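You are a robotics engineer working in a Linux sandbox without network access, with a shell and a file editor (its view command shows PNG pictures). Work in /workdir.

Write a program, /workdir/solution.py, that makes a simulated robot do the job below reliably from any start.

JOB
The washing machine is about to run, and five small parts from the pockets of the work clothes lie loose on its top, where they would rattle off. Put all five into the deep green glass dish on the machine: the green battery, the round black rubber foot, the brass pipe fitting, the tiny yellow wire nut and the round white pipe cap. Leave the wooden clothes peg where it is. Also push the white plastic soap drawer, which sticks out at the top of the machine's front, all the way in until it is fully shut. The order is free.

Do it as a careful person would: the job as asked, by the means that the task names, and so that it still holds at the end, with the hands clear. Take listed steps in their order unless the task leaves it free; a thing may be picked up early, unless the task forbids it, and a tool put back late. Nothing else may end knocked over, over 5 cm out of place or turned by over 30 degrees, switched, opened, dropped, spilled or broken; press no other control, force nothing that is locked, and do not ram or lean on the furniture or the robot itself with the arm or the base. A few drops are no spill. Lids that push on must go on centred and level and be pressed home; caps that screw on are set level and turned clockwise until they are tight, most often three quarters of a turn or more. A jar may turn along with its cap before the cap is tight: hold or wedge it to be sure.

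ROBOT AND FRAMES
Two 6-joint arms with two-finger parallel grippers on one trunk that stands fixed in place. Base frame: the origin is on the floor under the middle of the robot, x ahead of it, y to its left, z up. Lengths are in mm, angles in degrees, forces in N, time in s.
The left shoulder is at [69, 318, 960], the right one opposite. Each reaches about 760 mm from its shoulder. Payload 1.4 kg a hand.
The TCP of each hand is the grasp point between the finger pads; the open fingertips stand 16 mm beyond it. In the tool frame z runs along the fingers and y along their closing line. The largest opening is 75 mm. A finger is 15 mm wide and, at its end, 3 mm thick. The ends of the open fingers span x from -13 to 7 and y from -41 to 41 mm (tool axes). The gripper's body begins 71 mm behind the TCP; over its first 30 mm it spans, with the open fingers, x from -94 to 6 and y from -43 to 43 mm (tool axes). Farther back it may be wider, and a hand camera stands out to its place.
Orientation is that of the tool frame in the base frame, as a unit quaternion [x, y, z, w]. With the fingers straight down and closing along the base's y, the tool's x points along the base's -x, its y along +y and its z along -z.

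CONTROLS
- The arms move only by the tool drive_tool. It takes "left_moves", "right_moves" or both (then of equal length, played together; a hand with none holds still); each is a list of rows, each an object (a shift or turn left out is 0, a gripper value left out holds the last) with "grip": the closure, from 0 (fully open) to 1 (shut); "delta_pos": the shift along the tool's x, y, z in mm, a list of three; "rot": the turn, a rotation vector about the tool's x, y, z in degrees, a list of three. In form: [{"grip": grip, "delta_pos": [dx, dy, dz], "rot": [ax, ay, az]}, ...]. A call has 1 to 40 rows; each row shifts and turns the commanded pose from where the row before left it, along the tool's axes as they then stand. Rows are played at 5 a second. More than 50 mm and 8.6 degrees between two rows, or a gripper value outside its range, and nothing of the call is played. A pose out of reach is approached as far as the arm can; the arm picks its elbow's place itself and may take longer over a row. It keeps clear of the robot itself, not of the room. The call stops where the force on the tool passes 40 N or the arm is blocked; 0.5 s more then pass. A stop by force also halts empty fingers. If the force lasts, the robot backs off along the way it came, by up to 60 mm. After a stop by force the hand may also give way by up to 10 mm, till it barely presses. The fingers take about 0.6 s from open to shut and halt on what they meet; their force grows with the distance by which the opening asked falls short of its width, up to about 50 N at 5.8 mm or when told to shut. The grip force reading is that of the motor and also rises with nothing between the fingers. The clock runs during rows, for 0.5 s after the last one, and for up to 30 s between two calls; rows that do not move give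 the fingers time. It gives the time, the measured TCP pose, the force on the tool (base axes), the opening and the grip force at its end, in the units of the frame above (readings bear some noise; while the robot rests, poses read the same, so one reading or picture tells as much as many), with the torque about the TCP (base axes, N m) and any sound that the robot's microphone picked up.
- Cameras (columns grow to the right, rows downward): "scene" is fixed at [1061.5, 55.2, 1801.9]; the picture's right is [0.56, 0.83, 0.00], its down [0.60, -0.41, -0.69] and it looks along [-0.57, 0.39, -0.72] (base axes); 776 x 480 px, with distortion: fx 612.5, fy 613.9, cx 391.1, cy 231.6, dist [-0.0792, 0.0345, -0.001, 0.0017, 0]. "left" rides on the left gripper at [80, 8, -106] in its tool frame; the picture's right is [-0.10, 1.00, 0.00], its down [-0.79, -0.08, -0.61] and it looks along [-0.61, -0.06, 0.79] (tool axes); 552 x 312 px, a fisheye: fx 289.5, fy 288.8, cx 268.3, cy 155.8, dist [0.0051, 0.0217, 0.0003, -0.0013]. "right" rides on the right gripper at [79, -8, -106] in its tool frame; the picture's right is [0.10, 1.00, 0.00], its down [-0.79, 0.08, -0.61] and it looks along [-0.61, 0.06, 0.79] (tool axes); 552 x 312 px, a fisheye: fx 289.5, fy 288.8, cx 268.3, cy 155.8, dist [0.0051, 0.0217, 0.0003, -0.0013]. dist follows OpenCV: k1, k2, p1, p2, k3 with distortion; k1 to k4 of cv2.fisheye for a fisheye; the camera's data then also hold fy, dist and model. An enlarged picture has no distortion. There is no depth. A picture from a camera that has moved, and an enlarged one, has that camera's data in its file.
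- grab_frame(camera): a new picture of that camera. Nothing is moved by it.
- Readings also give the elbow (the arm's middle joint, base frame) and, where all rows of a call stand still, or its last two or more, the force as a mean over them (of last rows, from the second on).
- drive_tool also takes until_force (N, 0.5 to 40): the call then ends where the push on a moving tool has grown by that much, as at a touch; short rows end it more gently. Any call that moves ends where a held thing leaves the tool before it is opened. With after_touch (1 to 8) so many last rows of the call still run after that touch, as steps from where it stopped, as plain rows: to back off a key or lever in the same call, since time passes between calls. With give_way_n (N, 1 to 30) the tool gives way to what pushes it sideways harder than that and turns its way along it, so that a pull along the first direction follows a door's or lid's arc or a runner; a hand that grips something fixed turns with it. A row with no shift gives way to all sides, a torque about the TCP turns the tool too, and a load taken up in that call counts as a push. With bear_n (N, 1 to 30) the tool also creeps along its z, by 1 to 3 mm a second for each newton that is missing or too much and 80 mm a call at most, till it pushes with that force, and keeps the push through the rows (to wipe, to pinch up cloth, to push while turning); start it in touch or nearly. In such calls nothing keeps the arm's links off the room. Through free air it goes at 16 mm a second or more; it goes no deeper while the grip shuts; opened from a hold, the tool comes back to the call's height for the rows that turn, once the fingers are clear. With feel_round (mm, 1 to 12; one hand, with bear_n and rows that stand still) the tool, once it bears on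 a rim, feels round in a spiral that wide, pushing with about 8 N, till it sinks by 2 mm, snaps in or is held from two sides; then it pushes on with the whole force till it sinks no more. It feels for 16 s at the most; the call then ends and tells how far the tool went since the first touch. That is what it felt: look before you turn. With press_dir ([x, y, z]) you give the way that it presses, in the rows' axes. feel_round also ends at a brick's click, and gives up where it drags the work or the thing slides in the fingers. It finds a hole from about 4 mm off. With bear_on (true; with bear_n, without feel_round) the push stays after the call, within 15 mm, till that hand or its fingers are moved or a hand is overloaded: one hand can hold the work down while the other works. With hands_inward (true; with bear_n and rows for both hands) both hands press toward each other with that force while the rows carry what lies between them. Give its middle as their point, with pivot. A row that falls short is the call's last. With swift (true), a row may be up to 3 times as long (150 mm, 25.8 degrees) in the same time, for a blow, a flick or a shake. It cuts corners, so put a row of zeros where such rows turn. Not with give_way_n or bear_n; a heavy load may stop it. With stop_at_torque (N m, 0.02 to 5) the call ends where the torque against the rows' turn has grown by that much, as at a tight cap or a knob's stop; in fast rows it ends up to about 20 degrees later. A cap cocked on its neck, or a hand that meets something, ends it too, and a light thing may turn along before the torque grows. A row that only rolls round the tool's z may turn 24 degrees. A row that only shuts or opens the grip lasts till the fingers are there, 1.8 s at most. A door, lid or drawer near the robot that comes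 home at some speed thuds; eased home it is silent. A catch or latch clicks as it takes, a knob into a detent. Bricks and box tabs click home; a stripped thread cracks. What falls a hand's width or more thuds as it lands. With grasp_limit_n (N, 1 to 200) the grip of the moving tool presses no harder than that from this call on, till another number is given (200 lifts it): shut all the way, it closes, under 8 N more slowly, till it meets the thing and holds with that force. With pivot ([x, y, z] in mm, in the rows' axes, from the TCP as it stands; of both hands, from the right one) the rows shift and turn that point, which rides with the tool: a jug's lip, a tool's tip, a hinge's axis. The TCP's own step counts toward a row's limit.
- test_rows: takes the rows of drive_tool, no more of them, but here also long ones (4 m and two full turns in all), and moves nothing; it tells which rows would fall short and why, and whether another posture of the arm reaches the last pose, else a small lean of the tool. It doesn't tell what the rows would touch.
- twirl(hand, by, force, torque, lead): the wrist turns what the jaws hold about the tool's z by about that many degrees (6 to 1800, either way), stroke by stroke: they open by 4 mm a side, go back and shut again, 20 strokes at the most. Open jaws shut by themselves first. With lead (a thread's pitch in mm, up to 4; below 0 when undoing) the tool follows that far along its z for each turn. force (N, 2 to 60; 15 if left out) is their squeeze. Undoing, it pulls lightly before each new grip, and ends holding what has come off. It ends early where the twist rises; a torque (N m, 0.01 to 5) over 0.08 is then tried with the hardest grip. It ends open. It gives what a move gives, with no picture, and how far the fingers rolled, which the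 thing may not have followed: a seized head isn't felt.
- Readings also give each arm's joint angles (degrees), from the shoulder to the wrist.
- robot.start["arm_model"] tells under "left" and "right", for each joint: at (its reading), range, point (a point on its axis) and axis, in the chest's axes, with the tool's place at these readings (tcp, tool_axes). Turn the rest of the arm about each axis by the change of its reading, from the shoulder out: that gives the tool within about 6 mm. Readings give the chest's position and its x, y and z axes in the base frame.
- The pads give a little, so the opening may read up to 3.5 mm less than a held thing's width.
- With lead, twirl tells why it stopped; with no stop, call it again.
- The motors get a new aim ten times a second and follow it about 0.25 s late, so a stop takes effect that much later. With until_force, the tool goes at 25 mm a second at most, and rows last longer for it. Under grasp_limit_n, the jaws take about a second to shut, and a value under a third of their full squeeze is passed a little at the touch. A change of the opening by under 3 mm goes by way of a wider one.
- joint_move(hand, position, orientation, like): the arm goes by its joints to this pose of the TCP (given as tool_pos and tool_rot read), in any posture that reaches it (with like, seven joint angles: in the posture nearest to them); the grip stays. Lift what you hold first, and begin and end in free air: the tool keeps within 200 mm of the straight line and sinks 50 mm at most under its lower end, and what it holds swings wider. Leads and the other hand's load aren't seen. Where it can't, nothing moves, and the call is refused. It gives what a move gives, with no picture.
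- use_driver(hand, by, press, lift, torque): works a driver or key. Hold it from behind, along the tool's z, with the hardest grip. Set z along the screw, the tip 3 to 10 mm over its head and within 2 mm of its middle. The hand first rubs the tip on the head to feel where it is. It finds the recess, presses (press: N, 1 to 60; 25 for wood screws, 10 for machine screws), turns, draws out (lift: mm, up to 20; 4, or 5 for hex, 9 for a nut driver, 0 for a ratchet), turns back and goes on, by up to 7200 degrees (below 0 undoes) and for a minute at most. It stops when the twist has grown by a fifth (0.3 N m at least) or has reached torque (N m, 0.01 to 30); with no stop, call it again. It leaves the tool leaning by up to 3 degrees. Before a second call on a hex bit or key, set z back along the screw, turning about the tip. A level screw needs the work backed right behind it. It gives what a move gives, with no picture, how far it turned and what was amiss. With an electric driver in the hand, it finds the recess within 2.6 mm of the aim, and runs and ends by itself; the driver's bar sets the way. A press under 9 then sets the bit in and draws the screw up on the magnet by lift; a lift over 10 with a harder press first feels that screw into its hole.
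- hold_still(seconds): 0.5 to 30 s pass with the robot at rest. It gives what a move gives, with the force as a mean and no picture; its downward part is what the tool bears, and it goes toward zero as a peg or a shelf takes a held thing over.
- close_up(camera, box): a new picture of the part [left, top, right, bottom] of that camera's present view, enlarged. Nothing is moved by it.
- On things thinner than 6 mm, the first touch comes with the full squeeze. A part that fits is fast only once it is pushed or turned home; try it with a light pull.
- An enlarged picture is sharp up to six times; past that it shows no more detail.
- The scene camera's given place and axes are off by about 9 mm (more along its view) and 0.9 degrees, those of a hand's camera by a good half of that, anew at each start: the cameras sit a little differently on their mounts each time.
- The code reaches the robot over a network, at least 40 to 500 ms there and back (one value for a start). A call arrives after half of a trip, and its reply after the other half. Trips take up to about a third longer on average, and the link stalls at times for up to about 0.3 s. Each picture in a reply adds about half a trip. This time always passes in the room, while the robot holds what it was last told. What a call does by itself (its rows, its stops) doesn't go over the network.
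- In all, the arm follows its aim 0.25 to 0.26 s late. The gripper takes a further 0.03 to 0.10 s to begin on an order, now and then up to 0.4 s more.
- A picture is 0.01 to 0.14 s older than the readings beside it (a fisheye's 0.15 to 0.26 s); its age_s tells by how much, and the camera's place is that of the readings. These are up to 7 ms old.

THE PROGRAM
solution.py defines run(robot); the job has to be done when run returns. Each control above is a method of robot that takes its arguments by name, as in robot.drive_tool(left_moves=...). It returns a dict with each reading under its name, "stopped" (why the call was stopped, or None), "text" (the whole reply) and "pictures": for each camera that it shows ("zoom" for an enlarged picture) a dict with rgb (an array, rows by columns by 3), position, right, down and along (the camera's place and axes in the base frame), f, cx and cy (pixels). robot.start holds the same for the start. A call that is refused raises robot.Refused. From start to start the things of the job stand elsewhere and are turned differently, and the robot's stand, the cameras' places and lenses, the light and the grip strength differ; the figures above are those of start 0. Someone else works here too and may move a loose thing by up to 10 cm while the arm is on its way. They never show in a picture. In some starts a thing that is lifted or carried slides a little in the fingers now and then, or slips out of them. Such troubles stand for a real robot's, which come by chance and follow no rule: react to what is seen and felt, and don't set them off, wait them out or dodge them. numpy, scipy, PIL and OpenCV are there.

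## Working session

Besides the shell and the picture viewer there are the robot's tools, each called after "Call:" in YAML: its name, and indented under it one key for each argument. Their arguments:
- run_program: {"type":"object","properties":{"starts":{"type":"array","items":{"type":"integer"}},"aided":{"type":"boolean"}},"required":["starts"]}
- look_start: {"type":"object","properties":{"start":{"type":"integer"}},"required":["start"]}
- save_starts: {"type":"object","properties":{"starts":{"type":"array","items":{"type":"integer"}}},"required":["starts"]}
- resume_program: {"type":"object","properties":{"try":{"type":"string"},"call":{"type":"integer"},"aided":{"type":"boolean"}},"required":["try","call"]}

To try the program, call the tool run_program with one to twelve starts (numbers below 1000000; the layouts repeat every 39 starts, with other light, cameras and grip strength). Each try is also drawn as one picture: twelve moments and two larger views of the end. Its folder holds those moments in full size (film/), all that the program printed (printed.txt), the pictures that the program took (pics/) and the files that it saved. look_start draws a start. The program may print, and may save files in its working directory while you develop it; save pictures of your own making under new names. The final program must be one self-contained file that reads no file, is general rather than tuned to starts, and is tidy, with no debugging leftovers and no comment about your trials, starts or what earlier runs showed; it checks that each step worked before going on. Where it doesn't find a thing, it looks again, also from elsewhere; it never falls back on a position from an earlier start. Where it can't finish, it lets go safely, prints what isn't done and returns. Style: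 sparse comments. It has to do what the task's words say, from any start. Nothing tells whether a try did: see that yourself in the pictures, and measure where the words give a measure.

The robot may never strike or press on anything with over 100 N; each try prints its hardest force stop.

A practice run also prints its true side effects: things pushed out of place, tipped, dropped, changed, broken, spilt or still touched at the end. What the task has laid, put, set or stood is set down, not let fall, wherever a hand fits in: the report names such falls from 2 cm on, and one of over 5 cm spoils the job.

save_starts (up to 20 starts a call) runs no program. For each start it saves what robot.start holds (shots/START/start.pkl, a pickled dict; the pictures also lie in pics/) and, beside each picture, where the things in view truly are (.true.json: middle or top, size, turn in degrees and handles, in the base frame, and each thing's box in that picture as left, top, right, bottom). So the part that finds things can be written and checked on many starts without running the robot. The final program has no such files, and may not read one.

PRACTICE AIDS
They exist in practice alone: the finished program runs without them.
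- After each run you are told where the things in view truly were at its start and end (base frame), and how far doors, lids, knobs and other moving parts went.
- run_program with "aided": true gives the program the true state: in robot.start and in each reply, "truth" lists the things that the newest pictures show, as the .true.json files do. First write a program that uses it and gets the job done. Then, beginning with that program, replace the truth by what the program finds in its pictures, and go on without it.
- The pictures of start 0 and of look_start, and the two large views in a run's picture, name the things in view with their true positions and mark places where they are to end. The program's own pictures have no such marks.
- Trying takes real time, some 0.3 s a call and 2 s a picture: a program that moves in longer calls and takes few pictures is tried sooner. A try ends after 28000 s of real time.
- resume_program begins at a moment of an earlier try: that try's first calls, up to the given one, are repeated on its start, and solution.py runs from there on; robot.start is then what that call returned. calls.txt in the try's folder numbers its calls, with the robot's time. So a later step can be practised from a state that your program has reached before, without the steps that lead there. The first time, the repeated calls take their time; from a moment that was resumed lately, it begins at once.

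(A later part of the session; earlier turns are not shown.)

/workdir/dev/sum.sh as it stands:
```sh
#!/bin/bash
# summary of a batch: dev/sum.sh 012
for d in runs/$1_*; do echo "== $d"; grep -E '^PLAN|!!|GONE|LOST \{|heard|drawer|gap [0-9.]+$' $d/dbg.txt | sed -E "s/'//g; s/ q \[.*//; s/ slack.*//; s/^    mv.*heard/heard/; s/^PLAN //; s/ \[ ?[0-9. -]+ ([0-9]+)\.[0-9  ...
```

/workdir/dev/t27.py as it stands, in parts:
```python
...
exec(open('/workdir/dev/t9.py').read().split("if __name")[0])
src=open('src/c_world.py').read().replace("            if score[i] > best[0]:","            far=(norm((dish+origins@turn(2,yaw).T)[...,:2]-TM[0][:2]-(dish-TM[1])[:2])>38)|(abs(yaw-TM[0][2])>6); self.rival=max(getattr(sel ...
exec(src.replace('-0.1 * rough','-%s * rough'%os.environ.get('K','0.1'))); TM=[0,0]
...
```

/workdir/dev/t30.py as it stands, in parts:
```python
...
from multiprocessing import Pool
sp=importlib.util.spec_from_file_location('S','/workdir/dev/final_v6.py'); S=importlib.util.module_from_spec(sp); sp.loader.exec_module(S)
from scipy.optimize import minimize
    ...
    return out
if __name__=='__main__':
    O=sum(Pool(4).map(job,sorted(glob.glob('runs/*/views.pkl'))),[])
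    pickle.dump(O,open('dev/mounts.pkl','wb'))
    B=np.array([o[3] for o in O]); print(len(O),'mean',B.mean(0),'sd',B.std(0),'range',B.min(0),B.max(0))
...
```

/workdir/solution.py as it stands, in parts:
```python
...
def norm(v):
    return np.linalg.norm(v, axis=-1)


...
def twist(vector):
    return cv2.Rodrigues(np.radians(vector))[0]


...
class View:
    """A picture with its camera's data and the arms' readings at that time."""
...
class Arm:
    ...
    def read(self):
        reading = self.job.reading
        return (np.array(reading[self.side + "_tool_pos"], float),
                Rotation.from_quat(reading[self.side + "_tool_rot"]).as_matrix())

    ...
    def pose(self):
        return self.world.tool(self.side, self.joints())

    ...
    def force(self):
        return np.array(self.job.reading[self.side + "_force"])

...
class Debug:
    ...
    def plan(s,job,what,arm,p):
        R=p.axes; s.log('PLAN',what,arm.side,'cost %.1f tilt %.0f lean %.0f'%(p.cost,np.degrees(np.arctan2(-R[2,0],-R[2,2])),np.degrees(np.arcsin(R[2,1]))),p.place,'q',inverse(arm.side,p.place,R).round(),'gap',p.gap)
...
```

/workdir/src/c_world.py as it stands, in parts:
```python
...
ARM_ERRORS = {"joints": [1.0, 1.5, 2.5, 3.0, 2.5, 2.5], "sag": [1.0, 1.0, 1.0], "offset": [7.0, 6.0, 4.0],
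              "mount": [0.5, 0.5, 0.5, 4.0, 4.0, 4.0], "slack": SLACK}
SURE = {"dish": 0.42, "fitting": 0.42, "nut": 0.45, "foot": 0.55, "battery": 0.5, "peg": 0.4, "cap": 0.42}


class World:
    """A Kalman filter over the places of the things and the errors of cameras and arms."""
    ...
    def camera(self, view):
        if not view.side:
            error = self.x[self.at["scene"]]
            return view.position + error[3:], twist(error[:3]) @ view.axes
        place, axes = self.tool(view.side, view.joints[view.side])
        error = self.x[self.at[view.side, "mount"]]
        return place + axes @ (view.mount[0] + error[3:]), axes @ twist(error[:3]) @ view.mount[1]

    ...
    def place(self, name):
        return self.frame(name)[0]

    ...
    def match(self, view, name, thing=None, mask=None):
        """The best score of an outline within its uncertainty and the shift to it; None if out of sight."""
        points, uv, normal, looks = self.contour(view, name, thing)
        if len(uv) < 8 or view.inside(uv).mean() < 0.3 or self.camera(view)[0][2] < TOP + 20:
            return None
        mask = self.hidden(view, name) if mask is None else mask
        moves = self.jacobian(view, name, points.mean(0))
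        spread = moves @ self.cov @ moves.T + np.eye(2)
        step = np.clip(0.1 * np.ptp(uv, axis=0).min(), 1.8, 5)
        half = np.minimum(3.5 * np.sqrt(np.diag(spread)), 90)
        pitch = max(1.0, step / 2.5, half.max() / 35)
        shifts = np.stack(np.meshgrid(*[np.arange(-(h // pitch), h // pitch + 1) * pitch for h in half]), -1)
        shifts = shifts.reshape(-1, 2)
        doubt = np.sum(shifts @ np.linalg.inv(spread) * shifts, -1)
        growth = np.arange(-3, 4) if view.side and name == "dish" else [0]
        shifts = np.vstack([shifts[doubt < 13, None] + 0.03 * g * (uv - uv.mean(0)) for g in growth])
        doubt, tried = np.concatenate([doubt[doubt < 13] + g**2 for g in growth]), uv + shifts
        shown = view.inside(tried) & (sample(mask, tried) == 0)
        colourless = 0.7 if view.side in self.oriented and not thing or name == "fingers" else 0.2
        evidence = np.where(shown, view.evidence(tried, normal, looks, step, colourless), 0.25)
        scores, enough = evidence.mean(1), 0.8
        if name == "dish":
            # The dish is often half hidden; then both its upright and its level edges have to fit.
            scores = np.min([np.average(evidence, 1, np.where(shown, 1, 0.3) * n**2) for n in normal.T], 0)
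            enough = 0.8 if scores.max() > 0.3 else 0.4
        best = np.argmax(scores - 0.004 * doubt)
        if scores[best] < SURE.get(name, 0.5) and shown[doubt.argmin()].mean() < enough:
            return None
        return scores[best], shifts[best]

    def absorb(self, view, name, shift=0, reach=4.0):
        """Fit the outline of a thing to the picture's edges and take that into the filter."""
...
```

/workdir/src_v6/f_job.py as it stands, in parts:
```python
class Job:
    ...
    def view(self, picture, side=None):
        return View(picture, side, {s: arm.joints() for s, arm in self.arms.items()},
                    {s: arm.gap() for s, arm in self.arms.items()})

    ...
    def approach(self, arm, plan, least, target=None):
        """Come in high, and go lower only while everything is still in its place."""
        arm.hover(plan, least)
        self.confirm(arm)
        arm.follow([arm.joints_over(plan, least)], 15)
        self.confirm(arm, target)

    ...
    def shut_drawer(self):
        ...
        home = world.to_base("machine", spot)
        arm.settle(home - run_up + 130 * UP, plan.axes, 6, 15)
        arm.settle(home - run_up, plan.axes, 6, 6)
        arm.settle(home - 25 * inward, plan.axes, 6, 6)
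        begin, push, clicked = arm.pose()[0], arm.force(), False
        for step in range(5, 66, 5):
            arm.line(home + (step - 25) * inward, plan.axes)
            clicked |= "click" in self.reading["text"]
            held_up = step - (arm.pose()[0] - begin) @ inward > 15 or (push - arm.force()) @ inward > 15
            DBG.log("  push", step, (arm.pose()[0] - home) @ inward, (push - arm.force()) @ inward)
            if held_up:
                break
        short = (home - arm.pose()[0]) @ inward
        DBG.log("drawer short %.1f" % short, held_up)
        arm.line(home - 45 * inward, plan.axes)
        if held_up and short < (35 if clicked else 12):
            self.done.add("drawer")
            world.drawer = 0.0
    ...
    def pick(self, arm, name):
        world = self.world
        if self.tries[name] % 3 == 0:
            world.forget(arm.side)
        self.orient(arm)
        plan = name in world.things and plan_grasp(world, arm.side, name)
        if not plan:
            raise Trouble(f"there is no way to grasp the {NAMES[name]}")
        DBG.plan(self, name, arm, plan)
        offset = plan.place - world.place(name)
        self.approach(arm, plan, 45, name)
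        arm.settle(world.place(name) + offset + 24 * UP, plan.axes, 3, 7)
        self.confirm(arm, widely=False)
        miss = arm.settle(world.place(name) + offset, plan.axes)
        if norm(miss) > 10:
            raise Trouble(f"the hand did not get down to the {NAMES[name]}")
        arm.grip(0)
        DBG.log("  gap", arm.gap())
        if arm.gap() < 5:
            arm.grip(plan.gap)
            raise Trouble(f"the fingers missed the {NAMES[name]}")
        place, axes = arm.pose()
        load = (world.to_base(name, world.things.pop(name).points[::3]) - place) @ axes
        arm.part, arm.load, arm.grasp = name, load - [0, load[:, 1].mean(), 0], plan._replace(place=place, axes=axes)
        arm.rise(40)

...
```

```bash
cd /workdir && python - <<'E'
def sub(f,a,b):
    s=open(f).read(); assert s.count(a)==1,(f,a,s.count(a)); open(f,'w').write(s.replace(a,b))
w='src/c_world.py'
sub(w,'"mount": [0.5, 0.5, 0.5, 4.0, 4.0, 4.0]','"mount": [0.5, 0.5, 0.5, 4.0, 4.0, 8.0]')
sub(w,'''        return place + axes @ (view.mount[0] + error[3:]), axes @ twist(error[:3]) @ view.mount[1]''',
'''        sight = axes @ twist(error[:3]) @ view.mount[1]
        return place + axes @ view.mount[0] + sight @ error[3:], sight''')
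sub(w,'''        growth = np.arange(-3, 4) if view.side and name == "dish" else [0]
        shifts = np.vstack([shifts[doubt < 13, None] + 0.03 * g * (uv - uv.mean(0)) for g in growth])''',
'''        swell, growth = SIZES[name] if view.side and name in SIZES else (0, [0])
        shifts = np.vstack([shifts[doubt < 13, None] + swell * g * (uv - uv.mean(0)) for g in growth])''')
sub(w,'''"peg": 0.4, "cap": 0.42}
''','''"peg": 0.4, "cap": 0.42}
# Outlines that fill much of a hand's picture are tried in several sizes: the spread, and its multiples.
SIZES = {"dish": (0.03, np.linspace(-3, 3, 7)), "fingers": (0.055, np.linspace(-3, 3, 19))}
''')
j='src/f_job.py'
sub(j,'''            held_up = step - (arm.pose()[0] - begin) @ inward > 15 or (push - arm.force()) @ inward > 15
''','''            lag, resistance = step - (arm.pose()[0] - begin) @ inward, (push - arm.force()) @ inward
            held_up = lag > 15 or resistance > 15 or clicked and lag > 10
''')
sub(j,'''        offset = plan.place - world.place(name)
        self.approach(arm, plan, 45, name)''','''        deeper = 2 * min(self.tries[name] - 1, 2)
        offset = plan.place + deeper * plan.axes[:, 2] - world.place(name)
        self.approach(arm, plan, 45, name)''')
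E
python dev/build.py final && cp solution.py dev/cand.py && cat > dev/t31.py <<'E'
import sys,glob,pickle,time,numpy as np,importlib.util
from multiprocessing import Pool
def load(p):
    sp=importlib.util.spec_from_file_location('S',p); S=importlib.util.module_from_spec(sp); sp.loader.exec_module(S); return S
O,N=load('dev/final_v6.py'),load('dev/cand.py')
np.set_printoptions(precision=1,suppress=True)
def job(f):
    try: L=pickle.load(open(f,'rb'))
    except Exception as e: print(f,repr(e)[:60]); return []
    out=[]
    for side in N.SHOULDERS:
        R=[r for r in L if r[2]==side and r[4][side]>35]
        if len(R)<3: continue
        V=[N.View(r[1],side,r[3],r[4]) for r in R[:5]]; A=V[0].mount[1]; res=[]
        for S in (O,N):
            def cal(vs):
                W=S.World(); ok=False
                for v in vs:
                    r=W.match(v,'fingers')
                    if r and r[0]>0.5: ok|=W.absorb(v,'fingers',r[1])
                m=W.x[W.at[side,'mount']][3:]; return (m@A if S is O else m) if ok else m*np.nan
            res.append((np.array([cal([v]) for v in V[:3]]),cal(V)))
        out.append((f[5:-10],side[0],res))
    return out
if __name__=='__main__':
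    T=sum(Pool(2).map(job,sorted(glob.glob('runs/*/views.pkl'))),[]); ref={o[:2]:o[3] for o in pickle.load(open('dev/mounts.pkl','rb'))}
    for k,name in enumerate(('old','new')):
        e1=np.concatenate([np.linalg.norm(r[k][0]-ref.get((f,s),r[1][1]),axis=1) for f,s,r in T]); e2=np.array([np.linalg.norm(r[k][1]-ref.get((f,s),r[1][1])) for f,s,r in T])
        print(name,len(e1),'single: none',np.isnan(e1).sum(),'worst',np.sort(e1[~np.isnan(e1)])[-6:],'| five views worst',np.sort(e2)[-4:])
    for f,s,r in T:
        if np.linalg.norm(r[0][1]-r[1][1])>3: print(f,s,r[0][1],r[1][1])
E
time OMP_NUM_THREADS=1 python dev/t31.py
```

```text
1352 lines
unused [] []
old 177 single: none 0 worst [14.1 14.1 14.4 14.5 15.3 17.4] | five views worst [ 9.   9.7 11.6 14.4]
new 177 single: none 0 worst [2.7 2.7 2.7 2.7 3.2 3.2] | five views worst [1.9 2.  2.1 2.6]
013_start44 r [ 1.2 -1.1 -8.4] [  1.6   0.9 -13.5]
015_start60 r [-2.4 -0.8  0.1] [-0.8 -1.2  8.9]
030_start114 r [-1.1  0.5  4. ] [ 0.3 -0.6 14.5]
031_start58 l [ 4.8 -0.3  2.7] [ 4.5 -1.6 12.2]
035_start1618 l [-6.4  4.7 -1.4] [-3.1  2.4 11.8]
real	0m31.805s
user	0m55.589s
sys	0m3.318s
```

```bash
cd /workdir && rm -rf src_v7 && cp -r src src_v7 && python dev/build.py
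```

```text
1400 lines
unused [] []
```

Call:
run_program:
  starts: [1618,58,60,1374]

```text
start 1618: the program ran to its end; ended at 282 s after 155 calls; force stops 0; side effects: none; picture: runs/036_start1618/film.png
truly, at the start (base frame, mm): small battery middle [646.0, 364.0, 857.0], turned -115.0 degrees; glass dish middle [622.0, 518.0, 893.0], turned 106.0 degrees; chair foot middle [558.0, 344.0, 863.0], turned -129.0 degrees; brass nipple middle [484.0, 449.0, 868.0], turned 20.0 degrees; wire nut middle [470.0, 361.0, 861.0], turned 141.0 degrees; pipe cap middle [371.0, 489.0, 861.0], turned 10.0 degrees; washing machine soap drawer middle [362.0, 412.0, 770.0], slid to 100.0 (shut 0.0, open 200.0)
truly, at the end (base frame, mm): small battery middle [632.0, 544.0, 861.0], turned 168.0 degrees; glass dish middle [622.0, 518.0, 893.0], turned 106.0 degrees; chair foot middle [648.0, 518.0, 867.0], turned -117.0 degrees; brass nipple middle [600.0, 524.0, 863.0], turned -136.0 degrees; pipe cap middle [631.0, 493.0, 869.0], turned 50.0 degrees; washing machine soap drawer middle [432.0, 483.0, 770.0], slid to -0.0 (shut 0.0, open 200.0); washing machine program dial middle [495.0, 290.0, 776.0], turned to -0.0 degrees (shut 0.0, open 315.0)
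truly, parts that move: washing machine soap drawer slides from 0 (shut) to 200 (open) mm: 100 at the start, -0 to 100 on the way, -0 at the end; washing machine program dial turns from 0 (shut) to 315 (open) degrees: -0 at the start, -0 to -0 on the way, -0 at the end; washing machine power button slides from 0 (shut) to 2 (open) mm: -0 at the start, -0 to -0 on the way, -0 at the end; washing machine start button slides from 0 (shut) to 2 (open) mm: -0 at the start, -0 to -0 on the way, -0 at the end; washing machine door turns from 0 (shut) to 130 (open) degrees: 0 at the start, 0 to 0 on the way, 0 at the end
All five parts are in the dish and the soap drawer is shut.

start 58: the program ran to its end; ended at 300 s after 158 calls; force stops 0; side effects: none; picture: runs/036_start58/film.png
truly, at the start (base frame, mm): small battery middle [646.0, 364.0, 857.0], turned -115.0 degrees; glass dish middle [622.0, 518.0, 893.0], turned 106.0 degrees; chair foot middle [558.0, 344.0, 863.0], turned -129.0 degrees; brass nipple middle [484.0, 449.0, 868.0], turned 20.0 degrees; wire nut middle [470.0, 361.0, 861.0], turned 141.0 degrees; pipe cap middle [371.0, 489.0, 861.0], turned 10.0 degrees; washing machine soap drawer middle [362.0, 412.0, 770.0], slid to 100.0 (shut 0.0, open 200.0)
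truly, at the end (base frame, mm): small battery middle [627.0, 490.0, 861.0], turned -167.0 degrees; glass dish middle [622.0, 518.0, 893.0], turned 106.0 degrees; chair foot middle [645.0, 527.0, 867.0], turned -105.0 degrees; brass nipple middle [605.0, 533.0, 863.0], turned 42.0 degrees; pipe cap middle [627.0, 547.0, 869.0], turned 31.0 degrees; washing machine soap drawer middle [432.0, 483.0, 770.0], slid to -0.0 (shut 0.0, open 200.0); washing machine program dial middle [495.0, 290.0, 776.0], turned to -0.0 degrees (shut 0.0, open 315.0)
truly, parts that move: washing machine soap drawer slides from 0 (shut) to 200 (open) mm: 100 at the start, 0 to 100 on the way, -0 at the end; washing machine program dial turns from 0 (shut) to 315 (open) degrees: -0 at the start, -0 to -0 on the way, -0 at the end; washing machine power button slides from 0 (shut) to 2 (open) mm: -0 at the start, -0 to -0 on the way, -0 at the end; washing machine start button slides from 0 (shut) to 2 (open) mm: -0 at the start, -0 to -0 on the way, -0 at the end; washing machine door turns from 0 (shut) to 130 (open) degrees: 0 at the start, 0 to 0 on the way, 0 at the end
All five parts are in the dish and the soap drawer is shut.

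start 60: the program ran to its end; ended at 247 s after 166 calls; force stops 0; side effects: none; picture: runs/036_start60/film.png
truly, at the start (base frame, mm): small battery middle [712.0, -356.0, 857.0], turned 176.0 degrees; glass dish middle [757.0, -197.0, 893.0], turned -157.0 degrees; chair foot middle [598.0, -197.0, 863.0], turned -161.0 degrees; brass nipple middle [611.0, -140.0, 868.0], turned 145.0 degrees; wire nut middle [674.0, -49.0, 861.0], turned -119.0 degrees; pipe cap middle [640.0, 26.0, 861.0], turned 39.0 degrees; washing machine soap drawer middle [547.0, 36.0, 770.0], slid to 100.0 (shut 0.0, open 200.0); washing machine power button middle [564.0, -300.0, 760.0], slid to -0.0 (shut 0.0, open 2.0); washing machine start button middle [564.0, -405.0, 760.0], slid to -0.0 (shut 0.0, open 2.0); washing machine program dial middle [556.0, -145.0, 776.0], turned to -0.0 degrees (shut 0.0, open 315.0); clothes peg middle [800.0, -329.0, 855.0], turned 0.0 degrees
truly, at the end (base frame, mm): small battery middle [762.0, -226.0, 861.0], turned -171.0 degrees; glass dish middle [757.0, -197.0, 893.0], turned -157.0 degrees; chair foot middle [778.0, -191.0, 867.0], turned 174.0 degrees; brass nipple middle [738.0, -206.0, 863.0], turned 122.0 degrees; wire nut middle [742.0, -182.0, 860.0], turned 108.0 degrees; pipe cap middle [780.0, -191.0, 891.0], turned 18.0 degrees; washing machine soap drawer middle [647.0, 36.0, 770.0], slid to -0.0 (shut 0.0, open 200.0)
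truly, parts that move: washing machine soap drawer slides from 0 (shut) to 200 (open) mm: 100 at the start, -0 to 100 on the way, -0 at the end; washing machine power button slides from 0 (shut) to 2 (open) mm: -0 at the start, -0 to -0 on the way, -0 at the end; washing machine start button slides from 0 (shut) to 2 (open) mm: -0 at the start, -0 to -0 on the way, -0 at the end; washing machine program dial turns from 0 (shut) to 315 (open) degrees: -0 at the start, -0 to -0 on the way, -0 at the end; washing machine door turns from 0 (shut) to 130 (open) degrees: 0 at the start, 0 to 0 on the way, 0 at the end
All five parts are in the dish and the soap drawer is shut.

start 1374: the program ran to its end; ended at 265 s after 161 calls; force stops 0; side effects: none; picture: runs/036_start1374/film.png
truly, at the start (base frame, mm): small battery middle [706.0, 281.0, 857.0], turned -130.0 degrees; glass dish middle [622.0, 617.0, 893.0], turned 117.0 degrees; chair foot middle [639.0, 354.0, 863.0], turned 95.0 degrees; brass nipple middle [483.0, 378.0, 868.0], turned -156.0 degrees; wire nut middle [393.0, 468.0, 861.0], turned 157.0 degrees; pipe cap middle [467.0, 641.0, 861.0], turned 41.0 degrees; washing machine soap drawer middle [326.0, 447.0, 770.0], slid to 100.0 (shut 0.0, open 200.0); washing machine program dial middle [460.0, 326.0, 776.0], turned to -0.0 degrees (shut 0.0, open 315.0); washing machine power button middle [575.0, 222.0, 760.0], slid to -0.0 (shut 0.0, open 2.0); washing machine start button middle [650.0, 148.0, 760.0], slid to -0.0 (shut 0.0, open 2.0); clothes peg middle [771.0, 489.0, 855.0], turned 45.0 degrees; washing machine door middle [471.0, 326.0, 442.0], turned to 0.0 degrees (shut 0.0, open 130.0)
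truly, at the end (base frame, mm): small battery middle [618.0, 598.0, 861.0], turned -76.0 degrees; glass dish middle [622.0, 617.0, 893.0], turned 117.0 degrees; chair foot middle [647.0, 602.0, 867.0], turned 67.0 degrees; brass nipple middle [629.0, 633.0, 863.0], turned -110.0 degrees; washing machine soap drawer middle [397.0, 518.0, 770.0], slid to -0.0 (shut 0.0, open 200.0); washing machine program dial middle [460.0, 326.0, 776.0], turned to -0.0 degrees (shut 0.0, open 315.0)
truly, parts that move: washing machine soap drawer slides from 0 (shut) to 200 (open) mm: 100 at the start, -0 to 100 on the way, -0 at the end; washing machine program dial turns from 0 (shut) to 315 (open) degrees: -0 at the start, -0 to -0 on the way, -0 at the end; washing machine power button slides from 0 (shut) to 2 (open) mm: -0 at the start, -0 to -0 on the way, -0 at the end; washing machine start button slides from 0 (shut) to 2 (open) mm: -0 at the start, -0 to -0 on the way, -0 at the end; washing machine door turns from 0 (shut) to 130 (open) degrees: 0 at the start, 0 to 0 on the way, 0 at the end
All five parts are in the dish and the soap drawer is shut.
```

```bash
cd /workdir && dev/sum.sh 036 | sed -E 's/rel [a-z]+ [^;]*;//g'; python - <<'E'
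import glob,re
for f in sorted(glob.glob('runs/036*/dbg.txt')):
    P=[tuple(round(float(v)) for v in l.split()[1:4]) for l in open(f) if l.startswith('  push')]
    print(f[5:-8],P[-4:])
E
ls runs/034_start1537/pics | grep png | tr '\n' ' ' | sed 's/.png//g; s/[0-9]*_zoom/z/g; s/_left/l/g; s/_right/r/g'; python dev/build.py final
```

```text
== runs/036_start1374
 drawer view 99.0 0.19;push 99.0 left 3.9 t60 lean -20 z803;heard: click;drawer short 6.9 True;nut left 0.0 t22 z871; gap 13.5;cap left 0.0 t22 z871; gap 28.7;fitting left 0.0 t22 z871; gap 19.4;foot left 0.3 t30 z871; gap 27.0;battery left 2.2 t56 z865; gap 13.3;
== runs/036_start1618
 drawer view 100.5 0.26;push 100.5 left 1.9 t70 lean -10 z801;heard: click;drawer short 4.2 True;foot left 0.0 t22 z871; gap 28.3;nut left 0.0 t22 z871; gap 12.9;fitting left 0.0 t22 z871; gap 17.8;cap left 0.0 t22 z871; gap 28.7;battery left 1.5 t46 z867; gap 13.4;
== runs/036_start58
 drawer view 102.0 0.24;push 102.0 left 2.4 t70 z801;heard: click;drawer short 2.1 True;fitting left 0.0 t22 z871; gap 18.0;foot left 0.0 t22 z871; gap 28.2;nut left 0.0 t22 z871; gap 13.1;cap left 0.0 t22 z871; gap 28.8;battery left 1.5 t46 z867; gap 13.2;
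== runs/036_start60
 drawer view 100.5 0.24;push 100.5 right 0.6 t70 z801;heard: click;drawer short 4.5 True;foot right 0.3 t30 z871; gap 28.1;fitting right 0.4 t38 z870; gap 18.1;battery right 1.2 t52 z866; gap 13.3;nut right 1.3 t54 z869; gap 12.8;cap right 1.3 t54 z869; gap 29.1;
036_start1374 [(20, -9, 0), (25, -8, 4), (30, -7, 7), (35, -7, 11)]
036_start1618 [(20, -8, -1), (25, -5, 3), (30, -5, 9), (35, -4, 14)]
036_start58 [(25, -4, -2), (30, -3, 5), (35, -3, 9), (40, -2, 12)]
036_start60 [(20, -8, -1), (25, -5, 1), (30, -5, 6), (35, -4, 10)]
000l 000r 000_scene 007_scene z z z z 012_scene z z 018r 023r 049r z 052r z 056r 066r z 069r z 084r z 087r z 092r 100r z 104r z 115r z 119r z 123r 133r z 136r z 146r z 149r z 154r 163r z 166r z z 181l 185l z 188l z 191l 199l z 202l z z z z z 219_scene 222r z 225r z 230r 237r z 241r z z z z z 256_scene 1352 lines
unused [] []
```

Call:
run_program:
  starts: [1658,1700,1740,1780,1820,1860,1903,1943,1983,2025,2066,2073]

```text
start 1658: the program ran to its end; ended at 269 s after 167 calls; force stops 0; side effects: none; picture: runs/037_start1658/film.png
truly, at the start (base frame, mm): small battery middle [356.0, -583.0, 857.0], turned -81.0 degrees; glass dish middle [544.0, -587.0, 893.0], turned -15.0 degrees; chair foot middle [435.0, -540.0, 863.0], turned 131.0 degrees; brass nipple middle [501.0, -473.0, 868.0], turned -45.0 degrees; wire nut middle [593.0, -436.0, 861.0], turned -14.0 degrees; pipe cap middle [665.0, -438.0, 861.0], turned 12.0 degrees; washing machine soap drawer middle [483.0, -362.0, 770.0], slid to 100.0 (shut 0.0, open 200.0); washing machine start button middle [183.0, -685.0, 760.0], slid to -0.0 (shut 0.0, open 2.0); washing machine power button middle [257.0, -611.0, 760.0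], slid to -0.0 (shut 0.0, open 2.0); washing machine program dial middle [361.0, -495.0, 776.0], turned to -0.0 degrees (shut 0.0, open 315.0)
truly, at the end (base frame, mm): glass dish middle [544.0, -587.0, 893.0], turned -15.0 degrees; brass nipple middle [522.0, -599.0, 863.0], turned -49.0 degrees; pipe cap middle [559.0, -585.0, 891.0], turned 19.0 degrees; washing machine soap drawer middle [553.0, -432.0, 770.0], slid to -0.0 (shut 0.0, open 200.0); washing machine program dial middle [361.0, -495.0, 776.0], turned to -0.0 degrees (shut 0.0, open 315.0); washing machine power button middle [257.0, -611.0, 760.0], slid to -0.0 (shut 0.0, open 2.0); washing machine start button middle [183.0, -685.0, 760.0], slid to -0.0 (shut 0.0, open 2.0)
truly, parts that move: washing machine soap drawer slides from 0 (shut) to 200 (open) mm: 100 at the start, -0 to 100 on the way, -0 at the end; washing machine start button slides from 0 (shut) to 2 (open) mm: -0 at the start, -0 to -0 on the way, -0 at the end; washing machine power button slides from 0 (shut) to 2 (open) mm: -0 at the start, -0 to -0 on the way, -0 at the end; washing machine program dial turns from 0 (shut) to 315 (open) degrees: -0 at the start, -0 to -0 on the way, -0 at the end; washing machine door turns from 0 (shut) to 130 (open) degrees: 0 at the start, 0 to 0 on the way, 0 at the end
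All five parts are in the dish and the soap drawer is shut.

start 1700: the program ran to its end; ended at 247 s after 165 calls; force stops 0; side effects: none; picture: runs/037_start1700/film.png
truly, at the start (base frame, mm): small battery middle [619.0, 357.0, 857.0], turned 166.0 degrees; glass dish middle [601.0, 569.0, 893.0], turned -95.0 degrees; chair foot middle [531.0, 450.0, 863.0], turned -69.0 degrees; brass nipple middle [474.0, 486.0, 868.0], turned -2.0 degrees; wire nut middle [392.0, 606.0, 861.0], turned -17.0 degrees; pipe cap middle [431.0, 637.0, 861.0], turned 170.0 degrees; washing machine soap drawer middle [326.0, 518.0, 770.0], slid to 100.0 (shut 0.0, open 200.0); washing machine program dial middle [460.0, 396.0, 776.0], turned to -0.0 degrees (shut 0.0, open 315.0)
truly, at the end (base frame, mm): small battery middle [623.0, 504.0, 861.0], turned -127.0 degrees; glass dish middle [620.0, 493.0, 893.0], turned -96.0 degrees; chair foot middle [619.0, 460.0, 867.0], turned 133.0 degrees; brass nipple middle [641.0, 491.0, 863.0], turned 136.0 degrees; pipe cap middle [597.0, 513.0, 869.0], turned -42.0 degrees; washing machine soap drawer middle [397.0, 589.0, 770.0], slid to -0.0 (shut 0.0, open 200.0); washing machine program dial middle [460.0, 396.0, 776.0], turned to -0.0 degrees (shut 0.0, open 315.0)
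truly, parts that move: washing machine soap drawer slides from 0 (shut) to 200 (open) mm: 100 at the start, -0 to 100 on the way, -0 at the end; washing machine program dial turns from 0 (shut) to 315 (open) degrees: -0 at the start, -0 to -0 on the way, -0 at the end; washing machine power button slides from 0 (shut) to 2 (open) mm: -0 at the start, -0 to -0 on the way, -0 at the end; washing machine start button slides from 0 (shut) to 2 (open) mm: -0 at the start, -0 to -0 on the way, -0 at the end; washing machine door turns from 0 (shut) to 130 (open) degrees: 0 at the start, 0 to 0 on the way, 0 at the end
All five parts are in the dish and the soap drawer is shut.

start 1740: the program ran to its end; ended at 269 s after 160 calls; force stops 0; side effects: none; picture: runs/037_start1740/film.png
truly, at the start (base frame, mm): small battery middle [774.0, 235.0, 857.0], turned -142.0 degrees; glass dish middle [644.0, 508.0, 893.0], turned 137.0 degrees; chair foot middle [630.0, 387.0, 863.0], turned -17.0 degrees; brass nipple middle [542.0, 412.0, 868.0], turned -148.0 degrees; wire nut middle [410.0, 499.0, 861.0], turned 119.0 degrees; pipe cap middle [458.0, 602.0, 861.0], turned -49.0 degrees; washing machine soap drawer middle [362.0, 483.0, 770.0], slid to 100.0 (shut 0.0, open 200.0); washing machine program dial middle [495.0, 361.0, 776.0], turned to -0.0 degrees (shut 0.0, open 315.0); washing machine power button middle [611.0, 257.0, 760.0], slid to -0.0 (shut 0.0, open 2.0); washing machine start button middle [685.0, 183.0, 760.0], slid to -0.0 (shut 0.0, open 2.0); clothes peg middle [818.0, 384.0, 855.0], turned 45.0 degrees
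truly, at the end (base frame, mm): small battery middle [655.0, 516.0, 861.0], turned -169.0 degrees; glass dish middle [644.0, 508.0, 893.0], turned 137.0 degrees; chair foot middle [667.0, 490.0, 867.0], turned -73.0 degrees; washing machine soap drawer middle [432.0, 553.0, 770.0], slid to -0.0 (shut 0.0, open 200.0); washing machine program dial middle [495.0, 361.0, 776.0], turned to -0.0 degrees (shut 0.0, open 315.0)
truly, parts that move: washing machine soap drawer slides from 0 (shut) to 200 (open) mm: 100 at the start, -0 to 100 on the way, -0 at the end; washing machine program dial turns from 0 (shut) to 315 (open) degrees: -0 at the start, -0 to -0 on the way, -0 at the end; washing machine power button slides from 0 (shut) to 2 (open) mm: -0 at the start, -0 to -0 on the way, -0 at the end; washing machine start button slides from 0 (shut) to 2 (open) mm: -0 at the start, -0 to -0 on the way, -0 at the end; washing machine door turns from 0 (shut) to 130 (open) degrees: 0 at the start, 0 to 0 on the way, 0 at the end
All five parts are in the dish and the soap drawer is shut.

start 1780: the program ran to its end; ended at 345 s after 174 calls; force stops 0; side effects: none; picture: runs/037_start1780/film.png
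truly, at the start (base frame, mm): small battery middle [532.0, 455.0, 857.0], turned -82.0 degrees; glass dish middle [636.0, 551.0, 893.0], turned -57.0 degrees; chair foot middle [421.0, 481.0, 863.0], turned 31.0 degrees; brass nipple middle [453.0, 427.0, 868.0], turned -101.0 degrees; wire nut middle [422.0, 405.0, 861.0], turned 109.0 degrees; pipe cap middle [469.0, 658.0, 861.0], turned -131.0 degrees; washing machine soap drawer middle [326.0, 447.0, 770.0], slid to 100.0 (shut 0.0, open 200.0); washing machine program dial middle [460.0, 326.0, 776.0], turned to -0.0 degrees (shut 0.0, open 315.0); washing machine power button middle [575.0, 222.0, 760.0], slid to -0.0 (shut 0.0, open 2.0); washing machine start button middle [650.0, 148.0, 760.0], slid to -0.0 (shut 0.0, open 2.0); clothes peg middle [746.0, 463.0, 855.0], turned 45.0 degrees
truly, at the end (base frame, mm): small battery middle [645.0, 578.0, 870.0], turned 165.0 degrees; glass dish middle [636.0, 551.0, 893.0], turned -57.0 degrees; brass nipple middle [634.0, 549.0, 872.0], turned -78.0 degrees; pipe cap middle [660.0, 552.0, 865.0], turned -153.0 degrees; washing machine soap drawer middle [397.0, 518.0, 770.0], slid to -0.0 (shut 0.0, open 200.0); washing machine program dial middle [460.0, 326.0, 776.0], turned to -0.0 degrees (shut 0.0, open 315.0)
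truly, parts that move: washing machine soap drawer slides from 0 (shut) to 200 (open) mm: 100 at the start, -0 to 100 on the way, -0 at the end; washing machine program dial turns from 0 (shut) to 315 (open) degrees: -0 at the start, -0 to -0 on the way, -0 at the end; washing machine power button slides from 0 (shut) to 2 (open) mm: -0 at the start, -0 to -0 on the way, -0 at the end; washing machine start button slides from 0 (shut) to 2 (open) mm: -0 at the start, -0 to -0 on the way, -0 at the end; washing machine door turns from 0 (shut) to 130 (open) degrees: 0 at the start, 0 to 0 on the way, 0 at the end
All five parts are in the dish and the soap drawer is shut.

start 1820: the program ran to its end; ended at 247 s after 165 calls; force stops 0; side effects: none; picture: runs/037_start1820/film.png
truly, at the start (base frame, mm): small battery middle [588.0, -319.0, 857.0], turned 157.0 degrees; glass dish middle [772.0, -96.0, 893.0], turned 169.0 degrees; chair foot middle [612.0, -55.0, 863.0], turned -134.0 degrees; brass nipple middle [616.0, 21.0, 868.0], turned 170.0 degrees; wire nut middle [721.0, 0.0, 861.0], turned 39.0 degrees; pipe cap middle [654.0, 77.0, 861.0], turned -22.0 degrees; washing machine soap drawer middle [547.0, 86.0, 770.0], slid to 100.0 (shut 0.0, open 200.0); washing machine power button middle [564.0, -250.0, 760.0], slid to -0.0 (shut 0.0, open 2.0); washing machine start button middle [564.0, -355.0, 760.0], slid to -0.0 (shut 0.0, open 2.0); washing machine program dial middle [556.0, -95.0, 776.0], turned to -0.0 degrees (shut 0.0, open 315.0); clothes peg middle [800.0, -247.0, 855.0], turned 0.0 degrees
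truly, at the end (base frame, mm): small battery middle [792.0, -96.0, 861.0], turned 154.0 degrees; glass dish middle [772.0, -96.0, 893.0], turned 169.0 degrees; chair foot middle [786.0, -69.0, 867.0], turned -162.0 degrees; brass nipple middle [787.0, -119.0, 872.0], turned 92.0 degrees; wire nut middle [749.0, -76.0, 865.0], turned -1.0 degrees; pipe cap middle [745.0, -104.0, 869.0], turned -90.0 degrees; washing machine soap drawer middle [647.0, 86.0, 770.0], slid to -0.0 (shut 0.0, open 200.0)
truly, parts that move: washing machine soap drawer slides from 0 (shut) to 200 (open) mm: 100 at the start, -0 to 100 on the way, -0 at the end; washing machine power button slides from 0 (shut) to 2 (open) mm: -0 at the start, -0 to -0 on the way, -0 at the end; washing machine start button slides from 0 (shut) to 2 (open) mm: -0 at the start, -0 to -0 on the way, -0 at the end; washing machine program dial turns from 0 (shut) to 315 (open) degrees: -0 at the start, -0 to -0 on the way, -0 at the end; washing machine door turns from 0 (shut) to 130 (open) degrees: 0 at the start, 0 to 0 on the way, 0 at the end
All five parts are in the dish and the soap drawer is shut.

start 1860: the program ran to its end; ended at 248 s after 161 calls; force stops 0; side effects: none; picture: runs/037_start1860/film.png
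truly, at the start (base frame, mm): small battery middle [587.0, 386.0, 857.0], turned -147.0 degrees; glass dish middle [639.0, 547.0, 893.0], turned -46.0 degrees; chair foot middle [542.0, 593.0, 863.0], turned -146.0 degrees; brass nipple middle [368.0, 613.0, 868.0], turned 36.0 degrees; wire nut middle [435.0, 613.0, 861.0], turned -171.0 degrees; pipe cap middle [458.0, 668.0, 861.0], turned -114.0 degrees; washing machine soap drawer middle [326.0, 518.0, 770.0], slid to 100.0 (shut 0.0, open 200.0); washing machine program dial middle [460.0, 396.0, 776.0], turned to -0.0 degrees (shut 0.0, open 315.0)
truly, at the end (base frame, mm): glass dish middle [639.0, 547.0, 893.0], turned -46.0 degrees; chair foot middle [646.0, 570.0, 885.0], turned -106.0 degrees; washing machine soap drawer middle [397.0, 589.0, 770.0], slid to -0.0 (shut 0.0, open 200.0); washing machine program dial middle [460.0, 396.0, 776.0], turned to -0.0 degrees (shut 0.0, open 315.0)
truly, parts that move: washing machine soap drawer slides from 0 (shut) to 200 (open) mm: 100 at the start, -0 to 100 on the way, -0 at the end; washing machine program dial turns from 0 (shut) to 315 (open) degrees: -0 at the start, -0 to -0 on the way, -0 at the end; washing machine power button slides from 0 (shut) to 2 (open) mm: -0 at the start, -0 to -0 on the way, -0 at the end; washing machine start button slides from 0 (shut) to 2 (open) mm: -0 at the start, -0 to -0 on the way, -0 at the end; washing machine door turns from 0 (shut) to 130 (open) degrees: 0 at the start, 0 to 0 on the way, 0 at the end; washing machine drum turns from 0 (shut) to 120 (open) degrees: 0 at the start, 0 to 0 on the way, 0 at the end
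All five parts are in the dish and the soap drawer is shut.

start 1903: the program ran to its end; ended at 263 s after 170 calls; force stops 0; side effects: none; picture: runs/037_start1903/film.png
truly, at the start (base frame, mm): small battery middle [634.0, -226.0, 857.0], turned 15.0 degrees; glass dish middle [750.0, -40.0, 893.0], turned -13.0 degrees; chair foot middle [627.0, -158.0, 863.0], turned -167.0 degrees; brass nipple middle [586.0, -96.0, 868.0], turned -164.0 degrees; wire nut middle [575.0, 134.0, 861.0], turned 175.0 degrees; pipe cap middle [643.0, 76.0, 861.0], turned 104.0 degrees; washing machine soap drawer middle [547.0, 36.0, 770.0], slid to 100.0 (shut 0.0, open 200.0); washing machine power button middle [564.0, -300.0, 760.0], slid to -0.0 (shut 0.0, open 2.0); washing machine start button middle [564.0, -405.0, 760.0], slid to -0.0 (shut 0.0, open 2.0); washing machine program dial middle [556.0, -145.0, 776.0], turned to -0.0 degrees (shut 0.0, open 315.0); clothes peg middle [825.0, -250.0, 855.0], turned 0.0 degrees
truly, at the end (base frame, mm): small battery middle [728.0, -59.0, 861.0], turned -52.0 degrees; glass dish middle [750.0, -40.0, 893.0], turned -13.0 degrees; chair foot middle [760.0, -13.0, 867.0], turned 76.0 degrees; brass nipple middle [771.0, -46.0, 863.0], turned -119.0 degrees; pipe cap middle [758.0, -70.0, 869.0], turned 114.0 degrees; washing machine soap drawer middle [647.0, 36.0, 770.0], slid to -0.0 (shut 0.0, open 200.0)
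truly, parts that move: washing machine soap drawer slides from 0 (shut) to 200 (open) mm: 100 at the start, -0 to 100 on the way, -0 at the end; washing machine power button slides from 0 (shut) to 2 (open) mm: -0 at the start, -0 to -0 on the way, -0 at the end; washing machine start button slides from 0 (shut) to 2 (open) mm: -0 at the start, -0 to -0 on the way, -0 at the end; washing machine program dial turns from 0 (shut) to 315 (open) degrees: -0 at the start, -0 to -0 on the way, -0 at the end; washing machine door turns from 0 (shut) to 130 (open) degrees: 0 at the start, 0 to 0 on the way, 0 at the end
All five parts are in the dish and the soap drawer is shut.

start 1943: the program ran to its end; ended at 357 s after 183 calls; force stops 0; side effects: none; picture: runs/037_start1943/film.png
truly, at the start (base frame, mm): small battery middle [620.0, -289.0, 857.0], turned 165.0 degrees; glass dish middle [720.0, -28.0, 893.0], turned 86.0 degrees; chair foot middle [708.0, -276.0, 863.0], turned -132.0 degrees; brass nipple middle [657.0, -234.0, 868.0], turned -62.0 degrees; wire nut middle [635.0, 33.0, 861.0], turned -152.0 degrees; pipe cap middle [680.0, -124.0, 861.0], turned 113.0 degrees; washing machine soap drawer middle [547.0, 136.0, 770.0], slid to 100.0 (shut 0.0, open 200.0); washing machine start button middle [564.0, -305.0, 760.0], slid to -0.0 (shut 0.0, open 2.0); washing machine power button middle [564.0, -200.0, 760.0], slid to -0.0 (shut 0.0, open 2.0); washing machine program dial middle [556.0, -45.0, 776.0], turned to -0.0 degrees (shut 0.0, open 315.0); clothes peg middle [800.0, -314.0, 855.0], turned 0.0 degrees
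truly, at the end (base frame, mm): small battery middle [738.0, -54.0, 861.0], turned -147.0 degrees; glass dish middle [720.0, -28.0, 893.0], turned 86.0 degrees; chair foot middle [749.0, -16.0, 873.0], turned -103.0 degrees; brass nipple middle [713.0, -24.0, 863.0], turned 125.0 degrees; wire nut middle [702.0, -1.0, 860.0], turned 85.0 degrees; pipe cap middle [716.0, -50.0, 872.0], turned 88.0 degrees; washing machine soap drawer middle [647.0, 136.0, 770.0], slid to -0.0 (shut 0.0, open 200.0)
truly, parts that move: washing machine soap drawer slides from 0 (shut) to 200 (open) mm: 100 at the start, -0 to 100 on the way, -0 at the end; washing machine start button slides from 0 (shut) to 2 (open) mm: -0 at the start, -0 to -0 on the way, -0 at the end; washing machine power button slides from 0 (shut) to 2 (open) mm: -0 at the start, -0 to -0 on the way, -0 at the end; washing machine program dial turns from 0 (shut) to 315 (open) degrees: -0 at the start, -0 to -0 on the way, -0 at the end; washing machine door turns from 0 (shut) to 130 (open) degrees: 0 at the start, 0 to 0 on the way, 0 at the end
All five parts are in the dish and the soap drawer is shut.

start 1983: the program ran to its end; ended at 267 s after 174 calls; force stops 0; side effects: none; picture: runs/037_start1983/film.png
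truly, at the start (base frame, mm): small battery middle [377.0, -315.0, 857.0], turned -22.0 degrees; glass dish middle [810.0, -334.0, 893.0], turned -135.0 degrees; chair foot middle [679.0, -335.0, 863.0], turned -22.0 degrees; brass nipple middle [712.0, -153.0, 868.0], turned 179.0 degrees; wire nut middle [624.0, -77.0, 861.0], turned 132.0 degrees; pipe cap middle [742.0, -70.0, 861.0], turned 48.0 degrees; washing machine soap drawer middle [589.0, -44.0, 770.0], slid to 100.0 (shut 0.0, open 200.0); washing machine power button middle [363.0, -293.0, 760.0], slid to -0.0 (shut 0.0, open 2.0); washing machine start button middle [289.0, -367.0, 760.0], slid to -0.0 (shut 0.0, open 2.0); washing machine program dial middle [467.0, -177.0, 776.0], turned to -0.0 degrees (shut 0.0, open 315.0); clothes peg middle [626.0, -484.0, 855.0], turned -45.0 degrees
truly, at the end (base frame, mm): small battery middle [808.0, -316.0, 861.0], turned -18.0 degrees; glass dish middle [810.0, -334.0, 893.0], turned -135.0 degrees; chair foot middle [823.0, -353.0, 867.0], turned -64.0 degrees; brass nipple middle [822.0, -302.0, 872.0], turned -149.0 degrees; wire nut middle [843.0, -316.0, 860.0], turned 26.0 degrees; pipe cap middle [790.0, -354.0, 865.0], turned -79.0 degrees; washing machine soap drawer middle [659.0, -114.0, 770.0], slid to -0.0 (shut 0.0, open 200.0); washing machine start button middle [289.0, -367.0, 760.0], slid to -0.0 (shut 0.0, open 2.0)
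truly, parts that move: washing machine soap drawer slides from 0 (shut) to 200 (open) mm: 100 at the start, -0 to 100 on the way, -0 at the end; washing machine power button slides from 0 (shut) to 2 (open) mm: -0 at the start, -0 to -0 on the way, -0 at the end; washing machine start button slides from 0 (shut) to 2 (open) mm: -0 at the start, -0 to -0 on the way, -0 at the end; washing machine program dial turns from 0 (shut) to 315 (open) degrees: -0 at the start, -0 to -0 on the way, -0 at the end; washing machine door turns from 0 (shut) to 130 (open) degrees: 0 at the start, 0 to 0 on the way, 0 at the end; washing machine drum turns from 0 (shut) to 120 (open) degrees: 0 at the start, 0 to 0 on the way, 0 at the end
All five parts are in the dish and the soap drawer is shut.

start 2025: the program ran to its end; ended at 272 s after 167 calls; force stops 0; side effects: none; picture: runs/037_start2025/film.png
truly, at the start (base frame, mm): small battery middle [731.0, -280.0, 857.0], turned -55.0 degrees; glass dish middle [817.0, -144.0, 893.0], turned -111.0 degrees; chair foot middle [653.0, -330.0, 863.0], turned 108.0 degrees; brass nipple middle [697.0, -199.0, 868.0], turned 170.0 degrees; wire nut middle [683.0, -37.0, 861.0], turned -65.0 degrees; pipe cap middle [641.0, 109.0, 861.0], turned 100.0 degrees; washing machine soap drawer middle [547.0, 86.0, 770.0], slid to 100.0 (shut 0.0, open 200.0); washing machine start button middle [564.0, -355.0, 760.0], slid to -0.0 (shut 0.0, open 2.0); washing machine power button middle [564.0, -250.0, 760.0], slid to -0.0 (shut 0.0, open 2.0); washing machine program dial middle [556.0, -95.0, 776.0], turned to -0.0 degrees (shut 0.0, open 315.0); clothes peg middle [800.0, -329.0, 855.0], turned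 0.0 degrees
truly, at the end (base frame, mm): small battery middle [804.0, -127.0, 861.0], turned -136.0 degrees; glass dish middle [817.0, -144.0, 893.0], turned -111.0 degrees; chair foot middle [839.0, -122.0, 867.0], turned 91.0 degrees; brass nipple middle [799.0, -161.0, 863.0], turned 119.0 degrees; wire nut middle [818.0, -177.0, 860.0], turned -146.0 degrees; pipe cap middle [839.0, -154.0, 869.0], turned 72.0 degrees; washing machine soap drawer middle [647.0, 86.0, 770.0], slid to -0.0 (shut 0.0, open 200.0)
truly, parts that move: washing machine soap drawer slides from 0 (shut) to 200 (open) mm: 100 at the start, -0 to 100 on the way, -0 at the end; washing machine start button slides from 0 (shut) to 2 (open) mm: -0 at the start, -0 to -0 on the way, -0 at the end; washing machine power button slides from 0 (shut) to 2 (open) mm: -0 at the start, -0 to -0 on the way, -0 at the end; washing machine program dial turns from 0 (shut) to 315 (open) degrees: -0 at the start, -0 to -0 on the way, -0 at the end; washing machine door turns from 0 (shut) to 130 (open) degrees: 0 at the start, 0 to 0 on the way, 0 at the end
All five parts are in the dish and the soap drawer is shut.

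start 2066: the program ran to its end; ended at 310 s after 174 calls; force stops 0; side effects: none; picture: runs/037_start2066/film.png
truly, at the start (base frame, mm): small battery middle [615.0, -291.0, 857.0], turned -11.0 degrees; glass dish middle [760.0, -94.0, 893.0], turned 177.0 degrees; chair foot middle [610.0, -185.0, 863.0], turned -88.0 degrees; brass nipple middle [578.0, -26.0, 868.0], turned 38.0 degrees; wire nut middle [667.0, -73.0, 861.0], turned -180.0 degrees; pipe cap middle [656.0, 75.0, 861.0], turned -46.0 degrees; washing machine soap drawer middle [547.0, 36.0, 770.0], slid to 100.0 (shut 0.0, open 200.0); washing machine power button middle [564.0, -300.0, 760.0], slid to -0.0 (shut 0.0, open 2.0); washing machine start button middle [564.0, -405.0, 760.0], slid to -0.0 (shut 0.0, open 2.0); washing machine program dial middle [556.0, -145.0, 776.0], turned to -0.0 degrees (shut 0.0, open 315.0); clothes peg middle [800.0, -312.0, 855.0], turned 0.0 degrees
truly, at the end (base frame, mm): small battery middle [754.0, -96.0, 861.0], turned 61.0 degrees; glass dish middle [760.0, -94.0, 893.0], turned 177.0 degrees; chair foot middle [780.0, -93.0, 867.0], turned -89.0 degrees; brass nipple middle [736.0, -78.0, 874.0], turned 16.0 degrees; wire nut middle [761.0, -113.0, 865.0], turned 114.0 degrees; pipe cap middle [756.0, -65.0, 874.0], turned -9.0 degrees; washing machine soap drawer middle [647.0, 36.0, 770.0], slid to -0.0 (shut 0.0, open 200.0)
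truly, parts that move: washing machine soap drawer slides from 0 (shut) to 200 (open) mm: 100 at the start, -0 to 100 on the way, -0 at the end; washing machine power button slides from 0 (shut) to 2 (open) mm: -0 at the start, -0 to -0 on the way, -0 at the end; washing machine start button slides from 0 (shut) to 2 (open) mm: -0 at the start, -0 to -0 on the way, -0 at the end; washing machine program dial turns from 0 (shut) to 315 (open) degrees: -0 at the start, -0 to -0 on the way, -0 at the end; washing machine door turns from 0 (shut) to 130 (open) degrees: 0 at the start, 0 to 0 on the way, 0 at the end
things on the top are not where they were
All five parts are in the dish and the soap drawer is shut.

start 2073: the program ran to its end; ended at 341 s after 175 calls; force stops 0; side effects: none; picture: runs/037_start2073/film.png
truly, at the start (base frame, mm): small battery middle [435.0, -532.0, 857.0], turned -31.0 degrees; glass dish middle [490.0, -672.0, 893.0], turned -98.0 degrees; chair foot middle [371.0, -616.0, 863.0], turned 106.0 degrees; brass nipple middle [348.0, -574.0, 868.0], turned -54.0 degrees; wire nut middle [457.0, -484.0, 861.0], turned 168.0 degrees; pipe cap middle [528.0, -459.0, 861.0], turned 121.0 degrees; washing machine soap drawer middle [483.0, -362.0, 770.0], slid to 100.0 (shut 0.0, open 200.0); washing machine start button middle [183.0, -685.0, 760.0], slid to -0.0 (shut 0.0, open 2.0); washing machine power button middle [257.0, -611.0, 760.0], slid to -0.0 (shut 0.0, open 2.0); washing machine program dial middle [361.0, -495.0, 776.0], turned to -0.0 degrees (shut 0.0, open 315.0)
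truly, at the end (base frame, mm): glass dish middle [490.0, -672.0, 893.0], turned -98.0 degrees; chair foot middle [492.0, -704.0, 867.0], turned -165.0 degrees; wire nut middle [464.0, -696.0, 860.0], turned -154.0 degrees; washing machine soap drawer middle [553.0, -432.0, 770.0], slid to -0.0 (shut 0.0, open 200.0); washing machine program dial middle [361.0, -495.0, 776.0], turned to -0.0 degrees (shut 0.0, open 315.0); washing machine power button middle [257.0, -611.0, 760.0], slid to -0.0 (shut 0.0, open 2.0); washing machine start button middle [183.0, -685.0, 760.0], slid to -0.0 (shut 0.0, open 2.0)
truly, parts that move: washing machine soap drawer slides from 0 (shut) to 200 (open) mm: 100 at the start, -0 to 100 on the way, -0 at the end; washing machine start button slides from 0 (shut) to 2 (open) mm: -0 at the start, -0 to -0 on the way, -0 at the end; washing machine power button slides from 0 (shut) to 2 (open) mm: -0 at the start, -0 to -0 on the way, -0 at the end; washing machine program dial turns from 0 (shut) to 315 (open) degrees: -0 at the start, -0 to -0 on the way, -0 at the end; washing machine door turns from 0 (shut) to 130 (open) degrees: 0 at the start, 0 to 0 on the way, 0 at the end
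All five parts are in the dish and the soap drawer is shut.
```

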